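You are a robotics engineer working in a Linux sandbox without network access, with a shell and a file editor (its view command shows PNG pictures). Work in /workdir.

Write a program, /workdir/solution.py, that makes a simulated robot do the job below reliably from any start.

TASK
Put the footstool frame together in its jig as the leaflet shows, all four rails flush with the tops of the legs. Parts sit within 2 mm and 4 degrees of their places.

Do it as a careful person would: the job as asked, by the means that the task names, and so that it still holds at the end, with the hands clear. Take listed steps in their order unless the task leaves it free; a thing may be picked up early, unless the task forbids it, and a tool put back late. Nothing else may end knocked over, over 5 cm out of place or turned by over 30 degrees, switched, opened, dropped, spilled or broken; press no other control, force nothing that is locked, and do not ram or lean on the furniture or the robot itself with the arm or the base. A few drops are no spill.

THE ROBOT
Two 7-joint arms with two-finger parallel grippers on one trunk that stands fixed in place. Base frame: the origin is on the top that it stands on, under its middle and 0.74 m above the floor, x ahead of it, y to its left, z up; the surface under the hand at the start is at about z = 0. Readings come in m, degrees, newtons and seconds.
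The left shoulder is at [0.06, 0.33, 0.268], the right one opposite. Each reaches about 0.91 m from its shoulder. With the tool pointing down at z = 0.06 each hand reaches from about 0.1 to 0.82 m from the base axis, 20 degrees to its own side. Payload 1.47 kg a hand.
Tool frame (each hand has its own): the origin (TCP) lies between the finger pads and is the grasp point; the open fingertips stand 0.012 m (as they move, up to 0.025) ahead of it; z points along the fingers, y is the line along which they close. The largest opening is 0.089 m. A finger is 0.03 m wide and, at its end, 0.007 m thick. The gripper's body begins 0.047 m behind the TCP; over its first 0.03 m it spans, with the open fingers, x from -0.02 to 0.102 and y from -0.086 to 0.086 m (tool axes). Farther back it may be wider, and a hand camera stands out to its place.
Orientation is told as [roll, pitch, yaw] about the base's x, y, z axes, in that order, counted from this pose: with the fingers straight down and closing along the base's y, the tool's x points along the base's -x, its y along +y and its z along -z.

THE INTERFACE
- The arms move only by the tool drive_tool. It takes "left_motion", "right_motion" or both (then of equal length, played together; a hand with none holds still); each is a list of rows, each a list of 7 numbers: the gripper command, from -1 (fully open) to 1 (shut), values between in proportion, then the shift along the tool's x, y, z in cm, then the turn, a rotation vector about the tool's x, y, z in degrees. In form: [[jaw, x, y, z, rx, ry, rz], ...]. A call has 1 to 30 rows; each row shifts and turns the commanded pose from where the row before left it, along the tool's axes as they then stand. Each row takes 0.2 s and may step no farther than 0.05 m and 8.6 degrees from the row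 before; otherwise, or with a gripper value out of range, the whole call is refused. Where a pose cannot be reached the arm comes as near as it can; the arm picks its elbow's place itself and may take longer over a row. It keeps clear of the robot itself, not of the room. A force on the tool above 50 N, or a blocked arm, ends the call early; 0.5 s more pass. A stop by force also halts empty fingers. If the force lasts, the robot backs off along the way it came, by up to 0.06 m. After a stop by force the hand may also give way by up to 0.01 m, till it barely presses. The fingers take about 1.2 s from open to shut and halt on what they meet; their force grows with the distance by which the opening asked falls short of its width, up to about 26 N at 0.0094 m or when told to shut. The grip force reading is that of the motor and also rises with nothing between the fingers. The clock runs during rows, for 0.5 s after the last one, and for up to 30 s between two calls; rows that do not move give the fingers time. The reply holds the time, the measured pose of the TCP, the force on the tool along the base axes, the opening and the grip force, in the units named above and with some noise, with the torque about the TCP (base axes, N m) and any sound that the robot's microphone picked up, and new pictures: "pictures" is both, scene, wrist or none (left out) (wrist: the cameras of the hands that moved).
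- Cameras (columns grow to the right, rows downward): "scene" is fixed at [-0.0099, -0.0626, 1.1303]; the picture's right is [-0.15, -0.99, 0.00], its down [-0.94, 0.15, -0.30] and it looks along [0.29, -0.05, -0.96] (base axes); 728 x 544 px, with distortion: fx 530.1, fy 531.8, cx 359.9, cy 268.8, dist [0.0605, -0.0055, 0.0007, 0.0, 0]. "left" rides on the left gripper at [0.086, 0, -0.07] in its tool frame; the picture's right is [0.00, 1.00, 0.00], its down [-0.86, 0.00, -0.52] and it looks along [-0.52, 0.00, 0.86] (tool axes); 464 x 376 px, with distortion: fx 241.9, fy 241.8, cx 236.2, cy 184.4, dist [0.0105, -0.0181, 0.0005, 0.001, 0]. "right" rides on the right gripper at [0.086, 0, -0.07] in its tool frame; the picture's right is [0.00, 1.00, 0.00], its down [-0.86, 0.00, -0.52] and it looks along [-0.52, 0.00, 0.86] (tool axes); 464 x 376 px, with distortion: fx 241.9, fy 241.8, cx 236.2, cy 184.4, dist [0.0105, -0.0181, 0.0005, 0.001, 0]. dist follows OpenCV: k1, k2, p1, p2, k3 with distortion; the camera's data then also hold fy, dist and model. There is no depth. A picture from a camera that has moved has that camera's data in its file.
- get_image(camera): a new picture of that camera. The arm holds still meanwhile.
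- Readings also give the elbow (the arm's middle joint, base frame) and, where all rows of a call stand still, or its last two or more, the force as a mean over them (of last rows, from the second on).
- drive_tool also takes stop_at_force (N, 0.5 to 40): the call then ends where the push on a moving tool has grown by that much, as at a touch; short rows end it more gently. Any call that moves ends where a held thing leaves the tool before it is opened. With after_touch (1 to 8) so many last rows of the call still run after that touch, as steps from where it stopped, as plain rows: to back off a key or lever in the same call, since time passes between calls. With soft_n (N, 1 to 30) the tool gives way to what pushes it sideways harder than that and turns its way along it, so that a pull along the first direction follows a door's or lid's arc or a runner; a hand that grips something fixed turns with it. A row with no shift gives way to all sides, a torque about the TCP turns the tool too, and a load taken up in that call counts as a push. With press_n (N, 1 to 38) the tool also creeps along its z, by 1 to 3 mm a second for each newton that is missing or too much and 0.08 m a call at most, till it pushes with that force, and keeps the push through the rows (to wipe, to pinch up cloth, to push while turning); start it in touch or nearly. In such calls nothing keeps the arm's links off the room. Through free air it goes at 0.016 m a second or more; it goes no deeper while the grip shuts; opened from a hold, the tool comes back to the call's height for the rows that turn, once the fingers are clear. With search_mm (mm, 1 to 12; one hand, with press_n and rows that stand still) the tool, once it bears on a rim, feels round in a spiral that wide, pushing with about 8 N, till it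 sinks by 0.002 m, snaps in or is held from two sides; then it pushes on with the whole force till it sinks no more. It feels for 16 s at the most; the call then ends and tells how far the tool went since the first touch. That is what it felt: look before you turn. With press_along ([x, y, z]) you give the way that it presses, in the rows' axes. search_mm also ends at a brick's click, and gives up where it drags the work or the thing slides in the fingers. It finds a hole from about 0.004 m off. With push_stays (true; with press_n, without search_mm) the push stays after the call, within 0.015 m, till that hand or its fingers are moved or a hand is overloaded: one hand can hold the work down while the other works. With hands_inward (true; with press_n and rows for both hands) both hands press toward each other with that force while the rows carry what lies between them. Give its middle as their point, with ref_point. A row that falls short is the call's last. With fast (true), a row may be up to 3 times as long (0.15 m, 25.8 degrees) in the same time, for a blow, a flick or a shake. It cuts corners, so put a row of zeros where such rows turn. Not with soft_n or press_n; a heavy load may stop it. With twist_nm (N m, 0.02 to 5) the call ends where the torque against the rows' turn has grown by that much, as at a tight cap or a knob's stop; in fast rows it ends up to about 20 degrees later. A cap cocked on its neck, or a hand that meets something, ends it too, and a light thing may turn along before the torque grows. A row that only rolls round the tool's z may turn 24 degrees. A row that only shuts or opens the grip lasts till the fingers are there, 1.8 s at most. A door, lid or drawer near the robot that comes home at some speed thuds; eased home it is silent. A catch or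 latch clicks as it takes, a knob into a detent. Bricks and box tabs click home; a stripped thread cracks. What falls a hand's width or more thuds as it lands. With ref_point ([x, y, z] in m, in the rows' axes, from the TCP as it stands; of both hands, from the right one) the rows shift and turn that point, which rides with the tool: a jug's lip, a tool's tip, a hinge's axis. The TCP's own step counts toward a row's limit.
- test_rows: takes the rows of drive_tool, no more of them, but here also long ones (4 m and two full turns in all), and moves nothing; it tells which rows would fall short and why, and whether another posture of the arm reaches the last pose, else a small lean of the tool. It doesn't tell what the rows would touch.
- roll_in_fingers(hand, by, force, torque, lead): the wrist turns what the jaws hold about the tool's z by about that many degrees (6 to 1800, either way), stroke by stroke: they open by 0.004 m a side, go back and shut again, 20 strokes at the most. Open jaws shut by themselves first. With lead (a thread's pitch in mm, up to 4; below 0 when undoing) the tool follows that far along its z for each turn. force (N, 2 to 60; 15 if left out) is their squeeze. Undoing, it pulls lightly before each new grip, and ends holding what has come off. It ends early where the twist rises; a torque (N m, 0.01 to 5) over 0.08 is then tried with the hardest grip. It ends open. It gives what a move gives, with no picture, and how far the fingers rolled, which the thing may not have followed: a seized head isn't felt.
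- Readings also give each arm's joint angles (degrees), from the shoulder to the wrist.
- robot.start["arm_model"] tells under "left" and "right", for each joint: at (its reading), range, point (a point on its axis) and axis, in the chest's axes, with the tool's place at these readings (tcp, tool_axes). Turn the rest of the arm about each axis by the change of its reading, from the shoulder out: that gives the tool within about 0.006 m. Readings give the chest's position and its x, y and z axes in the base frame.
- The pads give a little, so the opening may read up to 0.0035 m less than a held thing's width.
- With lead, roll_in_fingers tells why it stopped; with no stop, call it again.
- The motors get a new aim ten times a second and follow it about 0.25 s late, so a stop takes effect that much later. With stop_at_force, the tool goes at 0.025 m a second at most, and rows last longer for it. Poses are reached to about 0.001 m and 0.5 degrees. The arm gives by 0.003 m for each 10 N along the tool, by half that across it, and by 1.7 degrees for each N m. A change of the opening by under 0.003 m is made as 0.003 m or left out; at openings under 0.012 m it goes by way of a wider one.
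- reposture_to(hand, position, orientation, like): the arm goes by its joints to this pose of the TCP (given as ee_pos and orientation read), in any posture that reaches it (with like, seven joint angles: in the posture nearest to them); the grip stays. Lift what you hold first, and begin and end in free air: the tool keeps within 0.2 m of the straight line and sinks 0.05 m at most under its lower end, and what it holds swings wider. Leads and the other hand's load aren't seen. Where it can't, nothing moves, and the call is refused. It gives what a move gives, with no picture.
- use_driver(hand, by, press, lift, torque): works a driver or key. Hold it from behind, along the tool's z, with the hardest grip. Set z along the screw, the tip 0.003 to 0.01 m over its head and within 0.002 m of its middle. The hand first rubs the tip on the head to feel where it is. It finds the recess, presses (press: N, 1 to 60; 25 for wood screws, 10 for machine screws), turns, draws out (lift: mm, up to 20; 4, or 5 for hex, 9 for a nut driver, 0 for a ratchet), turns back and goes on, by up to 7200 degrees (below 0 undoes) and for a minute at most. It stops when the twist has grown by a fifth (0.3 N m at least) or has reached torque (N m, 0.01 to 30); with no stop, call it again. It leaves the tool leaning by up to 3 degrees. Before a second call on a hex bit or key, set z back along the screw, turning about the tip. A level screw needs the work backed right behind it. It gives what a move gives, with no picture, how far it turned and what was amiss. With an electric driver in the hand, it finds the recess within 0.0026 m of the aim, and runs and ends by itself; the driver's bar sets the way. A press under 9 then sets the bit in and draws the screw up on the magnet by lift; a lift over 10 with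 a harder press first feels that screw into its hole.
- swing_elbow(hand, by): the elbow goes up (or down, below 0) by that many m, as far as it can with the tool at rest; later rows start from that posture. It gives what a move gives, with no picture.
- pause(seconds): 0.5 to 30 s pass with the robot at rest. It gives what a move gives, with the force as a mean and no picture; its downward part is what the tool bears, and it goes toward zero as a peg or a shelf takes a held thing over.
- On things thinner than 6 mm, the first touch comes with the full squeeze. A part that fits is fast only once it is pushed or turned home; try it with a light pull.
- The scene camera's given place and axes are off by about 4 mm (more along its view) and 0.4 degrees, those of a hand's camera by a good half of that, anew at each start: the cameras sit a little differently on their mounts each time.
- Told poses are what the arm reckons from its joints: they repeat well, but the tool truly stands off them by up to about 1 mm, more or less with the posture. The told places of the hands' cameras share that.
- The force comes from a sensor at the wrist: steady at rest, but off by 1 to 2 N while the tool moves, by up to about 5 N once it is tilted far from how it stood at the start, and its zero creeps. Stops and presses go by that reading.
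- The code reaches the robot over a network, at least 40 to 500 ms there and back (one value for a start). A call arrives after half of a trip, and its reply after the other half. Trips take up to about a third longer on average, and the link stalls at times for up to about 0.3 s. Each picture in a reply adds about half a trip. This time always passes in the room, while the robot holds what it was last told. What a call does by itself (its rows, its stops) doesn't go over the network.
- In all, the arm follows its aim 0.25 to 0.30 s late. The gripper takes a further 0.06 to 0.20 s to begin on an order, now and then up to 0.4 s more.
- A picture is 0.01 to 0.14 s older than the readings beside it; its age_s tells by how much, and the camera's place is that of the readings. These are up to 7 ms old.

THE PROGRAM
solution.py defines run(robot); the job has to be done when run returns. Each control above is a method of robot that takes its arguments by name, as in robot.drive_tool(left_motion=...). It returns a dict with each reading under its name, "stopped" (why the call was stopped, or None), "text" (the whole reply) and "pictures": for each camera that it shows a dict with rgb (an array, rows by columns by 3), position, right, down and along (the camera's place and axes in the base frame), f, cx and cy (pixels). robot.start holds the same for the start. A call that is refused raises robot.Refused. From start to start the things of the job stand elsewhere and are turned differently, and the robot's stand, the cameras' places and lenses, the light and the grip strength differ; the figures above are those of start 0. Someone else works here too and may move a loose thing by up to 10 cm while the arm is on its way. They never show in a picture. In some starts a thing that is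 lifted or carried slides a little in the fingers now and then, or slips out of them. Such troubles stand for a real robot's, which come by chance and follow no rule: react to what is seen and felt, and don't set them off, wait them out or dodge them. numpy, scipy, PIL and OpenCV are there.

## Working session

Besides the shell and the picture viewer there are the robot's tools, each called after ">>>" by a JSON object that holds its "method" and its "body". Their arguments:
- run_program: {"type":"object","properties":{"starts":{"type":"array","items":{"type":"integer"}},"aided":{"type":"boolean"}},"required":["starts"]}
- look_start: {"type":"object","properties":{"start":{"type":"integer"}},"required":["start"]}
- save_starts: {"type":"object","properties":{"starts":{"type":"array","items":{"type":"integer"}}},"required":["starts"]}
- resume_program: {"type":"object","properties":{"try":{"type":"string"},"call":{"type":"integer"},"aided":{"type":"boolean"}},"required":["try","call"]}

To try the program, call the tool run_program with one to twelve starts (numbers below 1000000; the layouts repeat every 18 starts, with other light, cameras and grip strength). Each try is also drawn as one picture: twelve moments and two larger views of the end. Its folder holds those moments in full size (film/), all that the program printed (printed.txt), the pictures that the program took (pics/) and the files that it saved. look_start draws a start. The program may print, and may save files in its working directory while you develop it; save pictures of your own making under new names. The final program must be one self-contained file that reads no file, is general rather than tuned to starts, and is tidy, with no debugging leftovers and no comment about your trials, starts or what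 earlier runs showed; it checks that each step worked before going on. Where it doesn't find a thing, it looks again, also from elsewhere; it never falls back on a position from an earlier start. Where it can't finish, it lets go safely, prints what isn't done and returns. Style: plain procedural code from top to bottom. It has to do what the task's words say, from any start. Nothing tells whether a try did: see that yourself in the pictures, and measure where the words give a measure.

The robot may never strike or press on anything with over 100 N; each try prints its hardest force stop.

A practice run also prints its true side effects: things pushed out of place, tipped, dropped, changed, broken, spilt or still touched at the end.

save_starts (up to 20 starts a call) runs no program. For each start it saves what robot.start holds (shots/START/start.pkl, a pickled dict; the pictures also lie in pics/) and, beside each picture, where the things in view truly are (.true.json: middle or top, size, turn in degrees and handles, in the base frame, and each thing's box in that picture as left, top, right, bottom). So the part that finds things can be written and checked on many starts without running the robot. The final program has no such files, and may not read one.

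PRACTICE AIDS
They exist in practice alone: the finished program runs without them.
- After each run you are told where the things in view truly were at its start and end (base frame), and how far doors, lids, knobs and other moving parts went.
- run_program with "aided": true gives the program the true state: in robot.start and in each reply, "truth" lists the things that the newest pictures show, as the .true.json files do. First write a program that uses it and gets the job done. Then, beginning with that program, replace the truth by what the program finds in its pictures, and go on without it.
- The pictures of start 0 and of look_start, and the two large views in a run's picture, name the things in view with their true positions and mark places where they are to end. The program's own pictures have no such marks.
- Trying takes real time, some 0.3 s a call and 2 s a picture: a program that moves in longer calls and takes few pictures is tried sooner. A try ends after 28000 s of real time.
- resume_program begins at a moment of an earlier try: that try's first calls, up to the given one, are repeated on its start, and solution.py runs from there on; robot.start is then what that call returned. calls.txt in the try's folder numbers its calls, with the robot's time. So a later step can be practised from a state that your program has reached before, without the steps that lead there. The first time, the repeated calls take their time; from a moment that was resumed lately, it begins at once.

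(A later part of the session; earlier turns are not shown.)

>>> {"method": "run_program", "body": {"starts": [17,0,1,2,3,5]}}

```text
start 17: the program ran to its end; ended at 1326 s after 829 calls; force stops 0; side effects: none; picture: runs/014_start17/film.png
truly, at the start (base frame, m): slotted leg middle [0.303, 0.297, 0.075], turned -154.0 degrees; slotted leg middle [0.266, 0.173, 0.075], turned 143.0 degrees; slotted leg middle [0.21, 0.329, 0.075], turned 169.0 degrees; slotted leg middle [0.455, 0.235, 0.075], turned -52.0 degrees; long oak rail middle [0.103, -0.105, 0.018], turned -84.0 degrees; short walnut rail middle [0.16, -0.425, 0.006], turned -5.0 degrees; long oak rail middle [0.275, -0.297, 0.018], turned -15.0 degrees; short walnut rail middle [0.425, -0.442, 0.018], turned 51.0 degrees; footstool leaflet middle [0.602, -0.04, 0.133], turned -91.0 degrees
truly, at the end (base frame, m): slotted leg middle [0.405, 0.056, 0.087], turned -180.0 degrees; slotted leg middle [0.405, -0.154, 0.087], turned 90.0 degrees; slotted leg middle [0.255, 0.055, 0.087], turned 90.0 degrees; slotted leg middle [0.255, -0.155, 0.087], turned -90.0 degrees; long oak rail middle [0.103, -0.107, 0.018], turned -84.0 degrees; short walnut rail middle [0.16, -0.425, 0.006], turned -5.0 degrees; long oak rail middle [0.405, -0.05, 0.144], turned 90.0 degrees; short walnut rail middle [0.425, -0.442, 0.018], turned 51.0 degrees
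1 -5.52) 0.79
[1326|2077] found short (160.7 -425.9 6.2 | 90.00 -0.01 -5.52) 0.79
[1326|2077]    guess short (160.7 -425.9 6.2 | 90.00 -0.01 -5.52) 0.79
[1326|2077]    guess short (107.7 -137.4 18.4 | -179.99 0.01 96.07) 0.79
[1326|2077]    guess short (107.7 -137.4 18.4 | 179.99 -0.01 -83.93) 0.79
[1326|2077]    guess short (107.7 -137.4 18.4 | -179.99 0.01 96.07) 0.79
[1326|2077]    guess short (107.7 -137.4 18.4 | 179.99 -0.01 -83.93) 0.79
[1326|2077]    guess long (108.5 -145.6 18.2 | -179.99 0.01 96.04) 0.69
[1326|2077]    guess short (104.1 -103.9 18.3 | 0.01 0.01 96.03) 0.69
[1326|2077]    guess short (104.9 -111.9 18.3 | -0.01 -0.01 -83.98) 0.68
[1326|2077]    guess short (104.9 -111.9 18.3 | -0.01 -0.01 -83.98) 0.68
[1326|2077]    guess short (104.1 -103.9 18.3 | 0.01 0.01 96.03) 0.68
[1326|2077]    guess short (101.3 -78.0 18.1 | -180.00 0.01 95.97) 0.64
[1326|2077]    guess long (407.2 -466.2 18.5 | -179.99 0.01 -128.57) 0.64
[1326|2077]    guess long (407.2 -466.2 18.5 | -179.99 0.01 -128.57) 0.64
[1326|2077]    guess long (130.8 -423.1 6.2 | -90.00 -0.01 -5.49) 0.59
[1326|2077]    guess long (130.8 -423.1 6.2 | -90.00 -0.01 -5.49) 0.58
[1326|2077]    guess long (115.2 -106.9 35.4 | -2.43 9.65 -90.22) 0.56
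[1326|2077]    guess long (114.8 -92.1 27.9 | 162.20 1.74 -85.03) 0.55
[1326|2077]    guess long (106.1 -107.1 48.7 | -164.60 1.45 96.94) 0.52
[1326|2077]    guess long (111.0 -107.7 41.3 | 150.49 0.03 -83.93) 0.52
[1326|2077]    guess short (110.6 -136.9 31.3 | -16.85 7.13 -88.76) 0.49
[1326|2077]    guess short (121.4 -129.8 41.6 | -3.80 -0.44 -83.75) 0.48
[1326|2077]    guess short (112.6 -128.2 39.3 | -27.90 -0.45 -83.90) 0.47
[1326|2077]    guess short (117.4 -98.7 30.8 | 23.67 -13.21 87.33) 0.45
[1326|2077]    guess short (110.9 -93.0 45.8 | -15.11 19.99 -93.20) 0.44
[1326|2077]    guess long (120.6 -47.0 44.6 | -157.83 -12.80 87.85) 0.39
[1326|2077]    guess short (456.7 -35.6 28.2 | 66.77 -0.52 -90.25) 0.36
[1326|2077]    guess long (428.0 -13.3 36.9 | -174.22 0.51 89.64) 0.35
[1326|2077]    guess long (121.5 -107.9 81.7 | 151.86 26.20 -94.48) 0.32
[1326|2077] home? leg 0.8 0.6 (-0.3 0.6 0.4 | 0.30 0.10 -0.11)
[1326|2077] home? leg 0.6 0.4 (0.3 -0.3 0.4 | 0.02 -0.01 0.16)
[1326|2077] home? leg 0.6 0.4 (-0.5 -0.0 0.4 | -0.13 0.04 0.10)
[1326|2077] home? leg 0.3 0.2 (0.0 -0.0 0.3 | 0.07 0.11 -0.14)
[1326|2077] home? long 1.0 0.9 (-0.5 0.3 0.7 | 0.15 -0.06 179.99)
[1326|2077] CAP
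Not done, still to be seated: 1 long rails, 2 short rails

start 0: the program ran to its end; ended at 618 s after 452 calls; force stops 0; side effects: none; picture: runs/014_start0/film.png
truly, at the start (base frame, m): slotted leg middle [0.321, 0.193, 0.075], turned 25.0 degrees; slotted leg middle [0.153, 0.176, 0.075], turned -66.0 degrees; slotted leg middle [0.362, 0.371, 0.075], turned 124.0 degrees; slotted leg middle [0.237, 0.368, 0.075], turned -40.0 degrees; long oak rail middle [0.287, -0.263, 0.018], turned -2.0 degrees; short walnut rail middle [0.395, -0.315, 0.018], turned 171.0 degrees; long oak rail middle [0.36, -0.545, 0.018], turned 179.0 degrees; short walnut rail middle [0.249, -0.406, 0.018], turned -167.0 degrees; footstool leaflet middle [0.62, -0.015, 0.133], turned -86.0 degrees
truly, at the end (base frame, m): slotted leg middle [0.405, -0.155, 0.087], turned 0.0 degrees; slotted leg middle [0.255, -0.155, 0.087], turned -90.0 degrees; slotted leg middle [0.405, 0.055, 0.087], turned 90.0 degrees; slotted leg middle [0.255, 0.055, 0.087], turned -180.0 degrees; long oak rail middle [0.255, -0.05, 0.144], turned 90.0 degrees; short walnut rail middle [0.331, 0.055, 0.144], turned -180.0 degrees; long oak rail middle [0.405, -0.05, 0.144], turned -90.0 degrees; short walnut rail middle [0.33, -0.155, 0.144], turned 180.0 degrees
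 long (74.4 -0.1 143.5 | 0.34 -0.09 90.07) 0.87 86
[536|784] remeasure leg (74.7 -105.0 86.8 | 0.03 0.03 0.10) 0.94 80
[536|784] remeasure leg (-75.0 -105.4 87.0 | -0.00 0.04 -0.07) 0.89 75
[536|784] remeasure short (-0.4 -105.1 144.0 | -0.03 -0.03 179.93) 0.86 73
[538|787] reposture right [ -4.8 -38.4 -14.3 116.7  -8.9 100.6  12.4]
[551|803] elbow [  2.1 -36.6  20.8 119.4  16.1  80.7 -15.2] [ 11.9 -34.8  14.7 119.7  11.1  79.3 -10.5] [0.0012 0.0965]
[556|809] elbow [ 31.8 -49.1  20.3 124.8  21.4  88.3 -22.9] [ 53.5 -44.9   9.8 125.8   9.7  84.1 -10.5] [0.0007 0.191 ]
[562|815] elbow [  73.5  -25.3  -19.6  111.1   -3.3   93.9 -104.5] [  73.4  -25.4  -19.5  111.2   -3.3   93.9 -104.4] [0.0005 0.1739]
[578|831] elbow [  9.7 -41.4 -21.9 116.6 -14.6 102.1  20. ] [-24.9 -36.5  -3.1 117.2  -1.8  99.2   2.6] [0.0003 0.1769]
[590|846] elbow [ -0.8 -36.9  22.7 119.1  17.4  81.  -16.2] [ 10.3 -34.7  16.  119.5  11.6  79.4 -10.9] [0.0007 0.21  ]
[595|851] elbow [ 30.6 -49.5  20.8 124.8  22.2  88.8 -23.3] [ 52.  -45.1  10.7 125.8  10.7  84.3 -11.1] [0.0005 0.2824]
[600|857] elbow [  71.8  -24.9  -18.3  111.1   -2.7   93.8 -105.2] [  71.7  -25.   -18.3  111.2   -2.8   93.8 -105. ] [0.0003 0.1489]
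[616|874] elbow [  9.2 -41.  -21.7 116.4 -14.1 102.3  19.1] [  1.4 -39.2 -17.9 116.6 -11.2 101.3  15.1] [0.0004 0.2751]
[616|874] reposture right [  1.4 -39.2 -17.9 116.6 -11.2 101.3  15.1]
[618|876] remeasure long (-74.6 0.2 144.2 | -0.10 0.01 -90.00) 0.94 987
[618|876] remeasure long (75.3 0.0 144.5 | 0.27 -0.04 89.98) 0.95 914
[618|876] remeasure leg (75.2 104.7 87.1 | -0.02 0.08 0.12) 0.91 672
[618|876] remeasure short (0.2 105.0 144.8 | -0.03 -0.03 179.99) 0.92 706
[618|876] remeasure short (-0.1 -104.9 144.9 | -0.03 -0.02 179.94) 0.92 583
[618|876] remeasure leg (-75.1 105.1 87.0 | 0.13 0.03 0.63) 0.9 554
[618|876] remeasure leg (75.2 -104.7 87.4 | 0.02 0.05 -0.22) 0.93 544
[618|876] remeasure leg (-74.7 -105.0 87.3 | 0.02 0.02 -0.25) 0.85 480
[618|876] home? leg 0.4 0.1 (0.2 -0.3 0.1 | -0.02 0.08 0.12)
[618|876] home? leg 0.2 0.0 (-0.1 0.1 0.0 | 0.13 0.03 0.63)
[618|876] home? leg 0.5 0.4 (0.2 0.3 0.4 | 0.02 0.05 -0.22)
[618|876] home? leg 0.4 0.4 (0.3 -0.0 0.3 | 0.02 0.02 -0.25)
[618|876] home? long 0.4 0.3 (0.2 -0.2 0.2 | -0.09 -0.02 179.88)
[618|876] home? long 0.6 0.5 (0.1 -0.0 0.5 | 0.26 -0.01 -0.00)
[618|876] home? short 0.8 0.7 (0.0 0.0 0.8 | -0.00 -0.03 -179.93)
[618|876] home? short 0.9 1.0 (-0.4 -0.0 0.9 | -0.00 -0.01 179.87)
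The frame is together in its jig.

start 1: the program ran to its end; ended at 1525 s after 993 calls; force stops 0; side effects: none; picture: runs/014_start1/film.png
truly, at the start (base frame, m): slotted leg middle [0.237, 0.264, 0.075], turned 79.0 degrees; slotted leg middle [0.346, 0.295, 0.075], turned -44.0 degrees; slotted leg middle [0.171, 0.297, 0.075], turned 35.0 degrees; slotted leg middle [0.344, 0.223, 0.075], turned 42.0 degrees; long oak rail middle [0.291, -0.182, 0.018], turned -3.0 degrees; short walnut rail middle [0.203, -0.464, 0.018], turned 28.0 degrees; long oak rail middle [0.47, -0.278, 0.018], turned 171.0 degrees; short walnut rail middle [0.288, -0.344, 0.018], turned 3.0 degrees; footstool leaflet middle [0.585, 0.058, 0.133], turned -86.0 degrees
truly, at the end (base frame, m): slotted leg middle [0.405, 0.105, 0.087], turned 90.0 degrees; slotted leg middle [0.405, -0.105, 0.087], turned -180.0 degrees; slotted leg middle [0.255, 0.105, 0.087], turned 0.0 degrees; slotted leg middle [0.255, -0.105, 0.087], turned 0.0 degrees; long oak rail middle [0.43, 0.546, 0.006], turned -173.0 degrees; short walnut rail middle [0.43, -0.349, 0.018], turned 0.0 degrees; long oak rail middle [0.354, 0.346, 0.018], turned -90.0 degrees; short walnut rail middle [0.428, 0.452, 0.018], turned 0.0 degrees
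ng (354.1 346.5 17.9 | -0.00 0.00 -89.46) 0.8
[1525|2074]    guess long (354.1 346.5 17.9 | 0.00 -0.00 90.54) 0.8
[1525|2074]    guess long (354.1 346.5 17.9 | -0.00 0.00 -89.46) 0.8
[1525|2074]    guess long (354.1 346.5 17.9 | -0.00 -0.00 90.54) 0.8
[1525|2074]    guess long (354.1 346.5 17.9 | 0.00 -0.00 90.54) 0.8
[1525|2074]    guess short (460.0 550.0 6.7 | 90.00 -0.01 7.19) 0.78
[1525|2074]    guess short (460.0 550.0 6.7 | -90.00 0.01 -172.81) 0.78
[1525|2074]    guess short (354.4 316.5 17.9 | -180.00 0.00 -89.49) 0.73
[1525|2074]    guess short (354.4 316.5 17.9 | -180.00 0.00 -89.49) 0.73
[1525|2074]    guess short (354.4 316.5 17.9 | 180.00 -0.00 90.52) 0.73
[1525|2074]    guess short (354.4 316.5 17.9 | 180.00 -0.00 90.51) 0.73
[1525|2074]    guess short (354.4 316.5 17.9 | -180.00 0.00 -89.48) 0.73
[1525|2074]    guess short (354.4 316.5 17.9 | 180.00 -0.00 90.51) 0.73
[1525|2074]    guess short (354.4 316.5 17.9 | -180.00 0.00 -89.48) 0.72
[1525|2074]    guess short (400.4 542.6 6.6 | 90.00 -0.01 7.19) 0.68
[1525|2074]    guess long (400.4 -349.8 18.4 | -179.99 -0.00 -179.57) 0.61
[1525|2074]    guess long (458.4 451.9 18.9 | -179.99 -0.00 0.32) 0.57
[1525|2074]    guess long (354.8 347.6 48.6 | 178.14 -0.58 -89.47) 0.57
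[1525|2074]    guess short (355.2 318.6 49.0 | 2.11 -0.11 90.55) 0.52
[1525|2074]    guess long (435.9 -349.6 18.4 | 179.99 0.00 0.43) 0.51
[1525|2074]    guess short (355.2 318.1 48.9 | -2.07 -0.32 -89.53) 0.5
[1525|2074]    guess short (358.5 322.2 40.4 | 1.14 -2.49 -90.22) 0.46
[1525|2074]    guess short (429.6 -351.5 13.7 | -64.26 -2.41 -178.63) 0.44
[1525|2074]    guess long (355.2 339.6 48.7 | 0.52 -2.05 91.25) 0.42
[1525|2074]    guess short (427.1 441.4 18.2 | 179.99 -0.00 -179.58) 0.4
[1525|2074]    guess long (355.4 328.7 48.8 | 0.07 1.99 -88.66) 0.38
[1525|2074]    guess short (453.5 440.8 18.3 | 0.00 -0.00 0.47) 0.38
[1525|2074]    guess long (354.4 328.8 33.4 | -12.79 2.73 -89.33) 0.34
[1525|2074]    guess long (419.5 520.1 30.2 | 4.20 -0.13 7.15) 0.33
[1525|2074]    guess long (430.2 -346.8 3.1 | -90.00 0.00 0.94) 0.31
[1525|2074]    guess long (458.5 457.7 5.0 | -90.00 -0.00 0.33) 0.3
[1525|2074] home? leg 0.3 0.3 (0.1 -0.2 0.2 | 0.02 -0.07 0.31)
[1525|2074] home? leg 0.2 0.2 (0.1 0.1 0.2 | -0.08 -0.01 89.67)
[1525|2074] home? leg 0.5 0.4 (-0.3 -0.2 0.4 | -0.11 0.09 -90.31)
[1525|2074] home? leg 0.6 0.3 (-0.2 0.5 0.3 | 0.06 -0.01 90.12)
[1525|2074] CAP
Not done, still to be seated: 2 long rails, 2 short rails

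start 2: the program ran to its end; ended at 959 s after 699 calls; force stops 0; side effects: none; picture: runs/014_start2/film.png
truly, at the start (base frame, m): slotted leg middle [0.455, 0.193, 0.075], turned 87.0 degrees; slotted leg middle [0.255, 0.067, 0.075], turned -137.0 degrees; slotted leg middle [0.15, -0.077, 0.075], turned -45.0 degrees; slotted leg middle [0.09, 0.079, 0.075], turned 49.0 degrees; long oak rail middle [0.333, -0.342, 0.018], turned 0.0 degrees; short walnut rail middle [0.363, -0.473, 0.018], turned 7.0 degrees; long oak rail middle [0.338, -0.409, 0.018], turned -4.0 degrees; short walnut rail middle [0.352, -0.644, 0.018], turned 137.0 degrees; footstool leaflet middle [0.632, -0.036, 0.133], turned -91.0 degrees
truly, at the end (base frame, m): slotted leg middle [0.405, -0.045, 0.087], turned 0.0 degrees; slotted leg middle [0.405, -0.255, 0.087], turned 180.0 degrees; slotted leg middle [0.255, -0.255, 0.087], turned -90.0 degrees; slotted leg middle [0.255, -0.045, 0.087], turned -90.0 degrees; long oak rail middle [0.405, -0.15, 0.144], turned 90.0 degrees; short walnut rail middle [0.331, -0.255, 0.144], turned 0.0 degrees; long oak rail middle [0.256, -0.15, 0.144], turned 90.0 degrees; short walnut rail middle [0.331, -0.045, 0.144], turned -180.0 degrees
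 long (-75.2 -0.0 144.3 | 0.10 0.04 89.99) 1.0 102
[876|1121] remeasure leg (74.5 -105.1 87.8 | 0.08 -0.15 0.34) 0.67 9
[876|1121] remeasure leg (-75.0 -105.5 87.4 | 0.07 -0.24 0.08) 0.96 80
[876|1121] remeasure short (-0.4 -105.3 144.0 | 0.05 -0.03 -179.92) 0.91 50
[876|1121] FAILED
[879|1123] reposture right [-10.4 -37.5 -11.1 117.   -7.1  99.9   9.4]
[891|1138] elbow [ 11.1 -34.8  15.4 119.6  11.7  79.3 -10.6] [ 32.7 -33.1   1.3 119.9   1.2  78.1  -0.9] [0.0008 0.2855]
[900|1149] elbow [  68.9  -24.5  -16.3  111.    -2.    94.  -106.1] [  68.8  -24.6  -16.2  111.1   -2.    94.  -105.9] [0.0005 0.2316]
[917|1164] elbow [  6.9 -40.8 -20.4 116.6 -13.5 101.8  18.6] [ -0.2 -39.1 -16.7 116.8 -10.8 100.9  14.9] [0.0004 0.2519]
[917|1164] reposture left [ -0.2 -39.1 -16.7 116.8 -10.8 100.9  14.9]
[929|1177] elbow [  0.  -36.8  22.2 119.   16.9  81.1 -15.6] [  9.6 -34.9  16.4 119.4  12.   79.7 -11.1] [0.0006 0.1957]
[935|1183] elbow [ 29.9 -49.5  21.2 124.8  22.4  88.7 -23.8] [ 50.9 -45.2  11.2 125.8  11.1  84.3 -11.8] [0.001  0.1116]
[940|1188] elbow [  69.8  -24.4  -17.1  110.9   -2.1   93.9 -105.7] [  69.8  -24.5  -17.1  111.    -2.1   93.9 -105.6] [0.0009 0.2406]
[956|1202] elbow [  7.8 -40.6 -20.9 116.5 -13.8 102.1  18.6] [  1.4 -39.2 -17.7 116.7 -11.4 101.2  15.3] [0.0006 0.2139]
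[956|1202] reposture right [  1.4 -39.2 -17.7 116.7 -11.4 101.2  15.3]
[959|1204] remeasure long (74.9 0.1 145.2 | 0.11 -0.04 -89.96) 0.92 799
[959|1204] remeasure long (-74.7 -0.1 144.6 | 0.09 0.09 89.89) 0.95 749
[959|1204] remeasure leg (74.9 -104.8 88.1 | 0.09 -0.22 -0.08) 0.94 481
[959|1204] remeasure leg (-74.9 -105.5 87.5 | 0.08 -0.27 -0.26) 0.92 405
[959|1205] remeasure leg (-74.6 104.2 86.7 | 0.14 0.07 179.44) 0.9 579
[959|1205] remeasure leg (75.0 104.8 87.6 | -0.06 -0.14 -0.34) 0.9 652
[959|1205] remeasure short (0.0 104.8 144.9 | 0.01 0.00 -179.77) 0.84 720
[959|1205] remeasure short (0.2 -105.0 145.3 | 0.06 -0.00 -179.86) 0.95 450
[959|1205] home? leg 1.1 1.2 (-0.1 0.2 1.1 | 0.09 -0.22 -0.08)
[959|1205] home? leg 0.7 0.5 (0.1 -0.5 0.5 | 0.08 -0.27 -0.26)
[959|1205] home? leg 1.0 -0.2 (0.4 -0.8 -0.3 | 0.14 0.07 179.44)
[959|1205] home? leg 0.7 0.8 (0.0 -0.2 0.6 | -0.06 -0.14 -0.34)
[959|1205] home? long 1.2 1.2 (0.2 -0.1 1.2 | 0.14 0.02 -179.90)
[959|1205] home? long 0.7 0.7 (0.5 -0.2 0.6 | 0.06 0.03 0.02)
[959|1205] home? short 1.0 1.1 (-0.1 0.1 0.9 | -0.05 0.03 -179.94)
[959|1205] home? short 1.3 1.3 (0.3 0.2 1.3 | 0.01 0.03 179.94)
The frame is together in its jig.

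start 3: the program ran to its end; ended at 675 s after 511 calls; force stops 0; side effects: none; picture: runs/014_start3/film.png
truly, at the start (base frame, m): slotted leg middle [0.282, 0.062, 0.075], turned 32.0 degrees; slotted leg middle [0.405, 0.143, 0.075], turned 174.0 degrees; slotted leg middle [0.277, 0.217, 0.075], turned 91.0 degrees; long oak rail middle [0.351, -0.374, 0.018], turned -5.0 degrees; short walnut rail middle [0.253, -0.451, 0.018], turned -7.0 degrees; long oak rail middle [0.318, -0.318, 0.018], turned -4.0 degrees; short walnut rail middle [0.501, -0.507, 0.018], turned 56.0 degrees; footstool leaflet middle [0.622, -0.135, 0.133], turned -86.0 degrees
truly, at the end (base frame, m): slotted leg middle [0.405, -0.254, 0.087], turned 0.0 degrees; slotted leg middle [0.255, -0.255, 0.087], turned 90.0 degrees; slotted leg middle [0.405, -0.045, 0.087], turned 0.0 degrees; slotted leg middle [0.255, -0.045, 0.087], turned -90.0 degrees; long oak rail middle [0.405, -0.149, 0.144], turned 90.0 degrees; short walnut rail middle [0.33, -0.045, 0.144], turned 0.0 degrees; long oak rail middle [0.255, -0.15, 0.144], turned 90.0 degrees; short walnut rail middle [0.331, -0.255, 0.144], turned 0.0 degrees
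(-75.0 0.0 143.9 | -0.04 0.02 -89.93) 0.99 75
[593|866] remeasure long (74.8 0.4 143.5 | 0.25 0.09 90.11) 0.97 89
[593|866] remeasure leg (74.6 -104.9 86.4 | -0.02 0.07 0.03) 1.0 71
[593|866] remeasure leg (-75.1 -105.2 86.9 | -0.05 0.03 179.99) 0.98 80
[593|866] remeasure short (0.0 -105.1 144.0 | 0.02 -0.03 0.01) 0.83 64
[596|868] reposture right [-13.1 -37.4  -9.6 117.1  -5.9  99.8   8.4]
[609|883] elbow [  2.4 -36.2  20.6 119.3  15.9  80.6 -14.8] [ 12.4 -34.4  14.6 119.6  10.8  79.2 -10.1] [0.0007 0.085 ]
[614|889] elbow [ 32.3 -49.3  20.1 125.3  21.2  87.9 -22.6] [ 54.  -45.1   9.7 126.1   9.4  83.8 -10.1] [0.0009 0.1224]
[620|896] elbow [  73.6  -25.2  -19.5  111.1   -3.5   93.9 -104.2] [  73.5  -25.2  -19.5  111.1   -3.5   93.9 -104.2] [0.0003 0.1616]
[636|914] elbow [  9.8 -41.2 -22.  116.4 -14.7 102.4  19.7] [-23.8 -36.4  -3.5 117.   -2.2  99.5   3.1] [0.0007 0.1927]
[648|928] elbow [  2.  -36.4  20.9 119.2  16.1  80.7 -14.7] [ 11.9 -34.5  14.7 119.5  11.2  79.4 -10.6] [0.0008 0.2253]
[653|936] elbow [ 31.7 -49.2  20.4 125.   21.5  88.1 -22.7] [ 53.  -45.1  10.2 125.9  10.   84.  -10.5] [0.0005 0.0722]
[659|942] elbow [  72.6  -24.9  -19.   111.    -3.    93.9 -105.1] [  72.6  -25.   -19.   111.    -3.    93.9 -104.9] [0.0005 0.0904]
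[675|959] elbow [  9.5 -41.  -21.8 116.4 -14.4 102.3  19.3] [-28.3 -36.2  -0.9 117.   -0.6  99.4   0.8] [0.0007 0.1848]
[675|960] remeasure long (-74.6 -0.2 144.5 | -0.05 0.01 -89.84) 0.92 754
[675|960] remeasure short (0.6 -104.8 144.5 | 0.00 -0.03 0.24) 0.94 460
[675|960] remeasure long (75.4 0.4 144.7 | 0.22 0.06 90.16) 0.92 790
[675|960] remeasure short (0.0 105.1 144.7 | -0.02 0.01 -179.88) 0.89 710
[675|960] remeasure leg (75.3 -105.0 87.2 | -0.04 0.08 -0.04) 0.95 481
[675|960] remeasure leg (-74.6 -105.2 87.1 | -0.06 0.05 179.67) 0.93 419
[675|960] remeasure leg (75.2 105.0 87.1 | -0.03 -0.13 -89.83) 0.96 629
[675|960] remeasure leg (-75.0 104.8 87.0 | -0.09 0.02 -0.04) 0.91 575
[675|960] home? leg 0.4 0.3 (0.3 0.0 0.2 | -0.04 0.08 -0.04)
[675|960] home? leg 0.5 0.1 (0.4 -0.2 0.1 | -0.06 0.05 179.67)
[675|960] home? leg 0.2 0.1 (0.2 0.0 0.1 | -0.03 -0.13 -89.83)
[675|960] home? leg 0.2 -0.0 (0.0 -0.2 -0.0 | -0.09 0.02 -0.04)
[675|960] home? long 0.7 0.5 (-0.0 -0.2 0.5 | -0.06 -0.00 -179.93)
[675|960] home? long 0.9 0.9 (0.3 -0.1 0.7 | 0.22 0.08 0.12)
[675|960] home? short 0.8 0.6 (0.1 0.3 0.5 | -0.01 -0.02 0.08)
[675|960] home? short 0.7 0.7 (-0.1 0.1 0.7 | -0.01 0.01 -180.00)
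The frame is together in its jig.

start 5: the program ran to its end; ended at 1688 s after 893 calls; force stops 0; side effects: none; picture: runs/014_start5/film.png
truly, at the start (base frame, m): slotted leg middle [0.139, -0.029, 0.075], turned 173.0 degrees; slotted leg middle [0.319, 0.142, 0.075], turned 172.0 degrees; slotted leg middle [0.392, 0.214, 0.075], turned -175.0 degrees; slotted leg middle [0.413, 0.074, 0.075], turned -152.0 degrees; long oak rail middle [0.201, -0.217, 0.018], turned 89.0 degrees; short walnut rail middle [0.154, -0.552, 0.018], turned -83.0 degrees; long oak rail middle [0.384, -0.333, 0.018], turned -4.0 degrees; short walnut rail middle [0.372, -0.481, 0.018], turned -65.0 degrees; footstool leaflet middle [0.605, -0.088, 0.133], turned -87.0 degrees
truly, at the end (base frame, m): slotted leg middle [0.37, 0.107, 0.02], turned 134.0 degrees; slotted leg middle [0.255, -0.045, 0.087], turned -180.0 degrees; slotted leg middle [0.405, -0.045, 0.087], turned -180.0 degrees; slotted leg middle [0.405, -0.255, 0.087], turned -180.0 degrees; long oak rail middle [0.201, -0.217, 0.018], turned 89.0 degrees; short walnut rail middle [0.154, -0.552, 0.018], turned -83.0 degrees; long oak rail middle [0.405, -0.15, 0.144], turned 90.0 degrees; short walnut rail middle [0.372, -0.481, 0.018], turned -65.0 degrees
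.82
[1688|2122]    guess leg (371.0 106.4 20.4 | 99.36 -89.98 -145.80) 0.82
[1688|2122]    guess long (201.8 -217.0 17.5 | -0.01 -0.01 -91.13) 0.81
[1688|2122] found long (201.8 -217.0 17.5 | -0.01 -0.01 -91.13) 0.81
[1688|2122]    guess long (201.8 -217.0 17.5 | -0.01 -0.01 -91.13) 0.81
[1688|2122]    guess long (201.8 -217.0 17.5 | -0.01 -0.01 -91.13) 0.8
[1688|2122]    guess short (202.0 -208.9 17.5 | -0.00 -0.01 -91.07) 0.73
[1688|2122]    guess short (372.9 -480.7 18.1 | 0.00 0.01 114.81) 0.72
[1688|2122] found short (372.9 -480.7 18.1 | 0.00 0.01 114.81) 0.72
[1688|2122]    guess short (372.9 -480.8 17.9 | 0.00 0.00 114.81) 0.71
[1688|2122]    guess short (155.5 -552.6 18.1 | -0.01 0.00 -83.10) 0.66
[1688|2122]    guess short (201.3 -247.0 17.6 | 179.99 -0.01 -91.13) 0.64
[1688|2122]    guess short (201.3 -247.0 17.6 | 179.99 -0.01 -91.13) 0.64
[1688|2122]    guess long (194.0 -216.6 19.9 | -25.00 0.09 -91.09) 0.57
[1688|2122]    guess short (194.6 -246.9 17.7 | -21.61 -0.55 -91.08) 0.51
[1688|2122]    guess long (385.7 -508.3 17.9 | -180.00 0.00 114.83) 0.5
[1688|2122]    guess long (385.6 -508.3 17.9 | -180.00 0.00 114.83) 0.49
[1688|2122]    guess long (188.5 -217.0 18.0 | 176.06 -0.09 -91.16) 0.48
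[1688|2122]    guess short (188.1 -243.7 17.7 | -0.01 0.00 -91.17) 0.43
[1688|2122]    guess short (143.7 -556.3 17.9 | 0.00 -0.00 -83.06) 0.41
[1688|2122]    guess long (183.8 -215.0 20.5 | -59.95 0.12 -91.19) 0.38
[1688|2122]    guess leg (11.3 -1.5 122.7 | 90.31 -14.79 -89.66) 0.37
[1688|2122]    guess leg (372.9 -514.6 19.9 | -90.00 0.01 24.75) 0.36
[1688|2122]    guess short (347.2 130.1 39.0 | 74.73 0.16 133.58) 0.35
[1688|2122]    guess long (138.6 -562.3 24.7 | 155.34 -3.85 -81.86) 0.31
[1688|2122]    guess long (156.3 -581.0 11.2 | -121.33 -0.69 -83.83) 0.31
[1688|2122]    guess short (125.8 -510.7 12.6 | 29.19 0.04 90.30) 0.31
[1688|2125]    guess short (155.5 -552.6 18.1 | -0.01 0.00 -83.10) 0.66
[1688|2125] found short (155.5 -552.6 18.1 | -0.01 0.00 -83.10) 0.66
[1688|2125]    guess short (143.7 -556.3 17.9 | 0.00 -0.00 -83.06) 0.41
[1688|2125]    guess short (125.8 -510.7 12.6 | 29.19 0.04 90.30) 0.31
[1688|2125]    guess short (-29.8 15.8 144.4 | 25.18 78.37 23.94) 0.3
[1688|2125] home? leg 0.3 0.2 (0.3 0.0 0.2 | 0.01 0.17 89.91)
[1688|2125] home? leg 0.4 0.3 (-0.1 0.3 0.1 | -0.02 -0.12 179.67)
[1688|2125] home? leg 0.5 0.3 (-0.0 0.5 0.2 | -0.12 0.02 -0.32)
[1688|2125] CAP
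Not done, still to be seated: 1 legs, 2 long rails, 2 short rails
```

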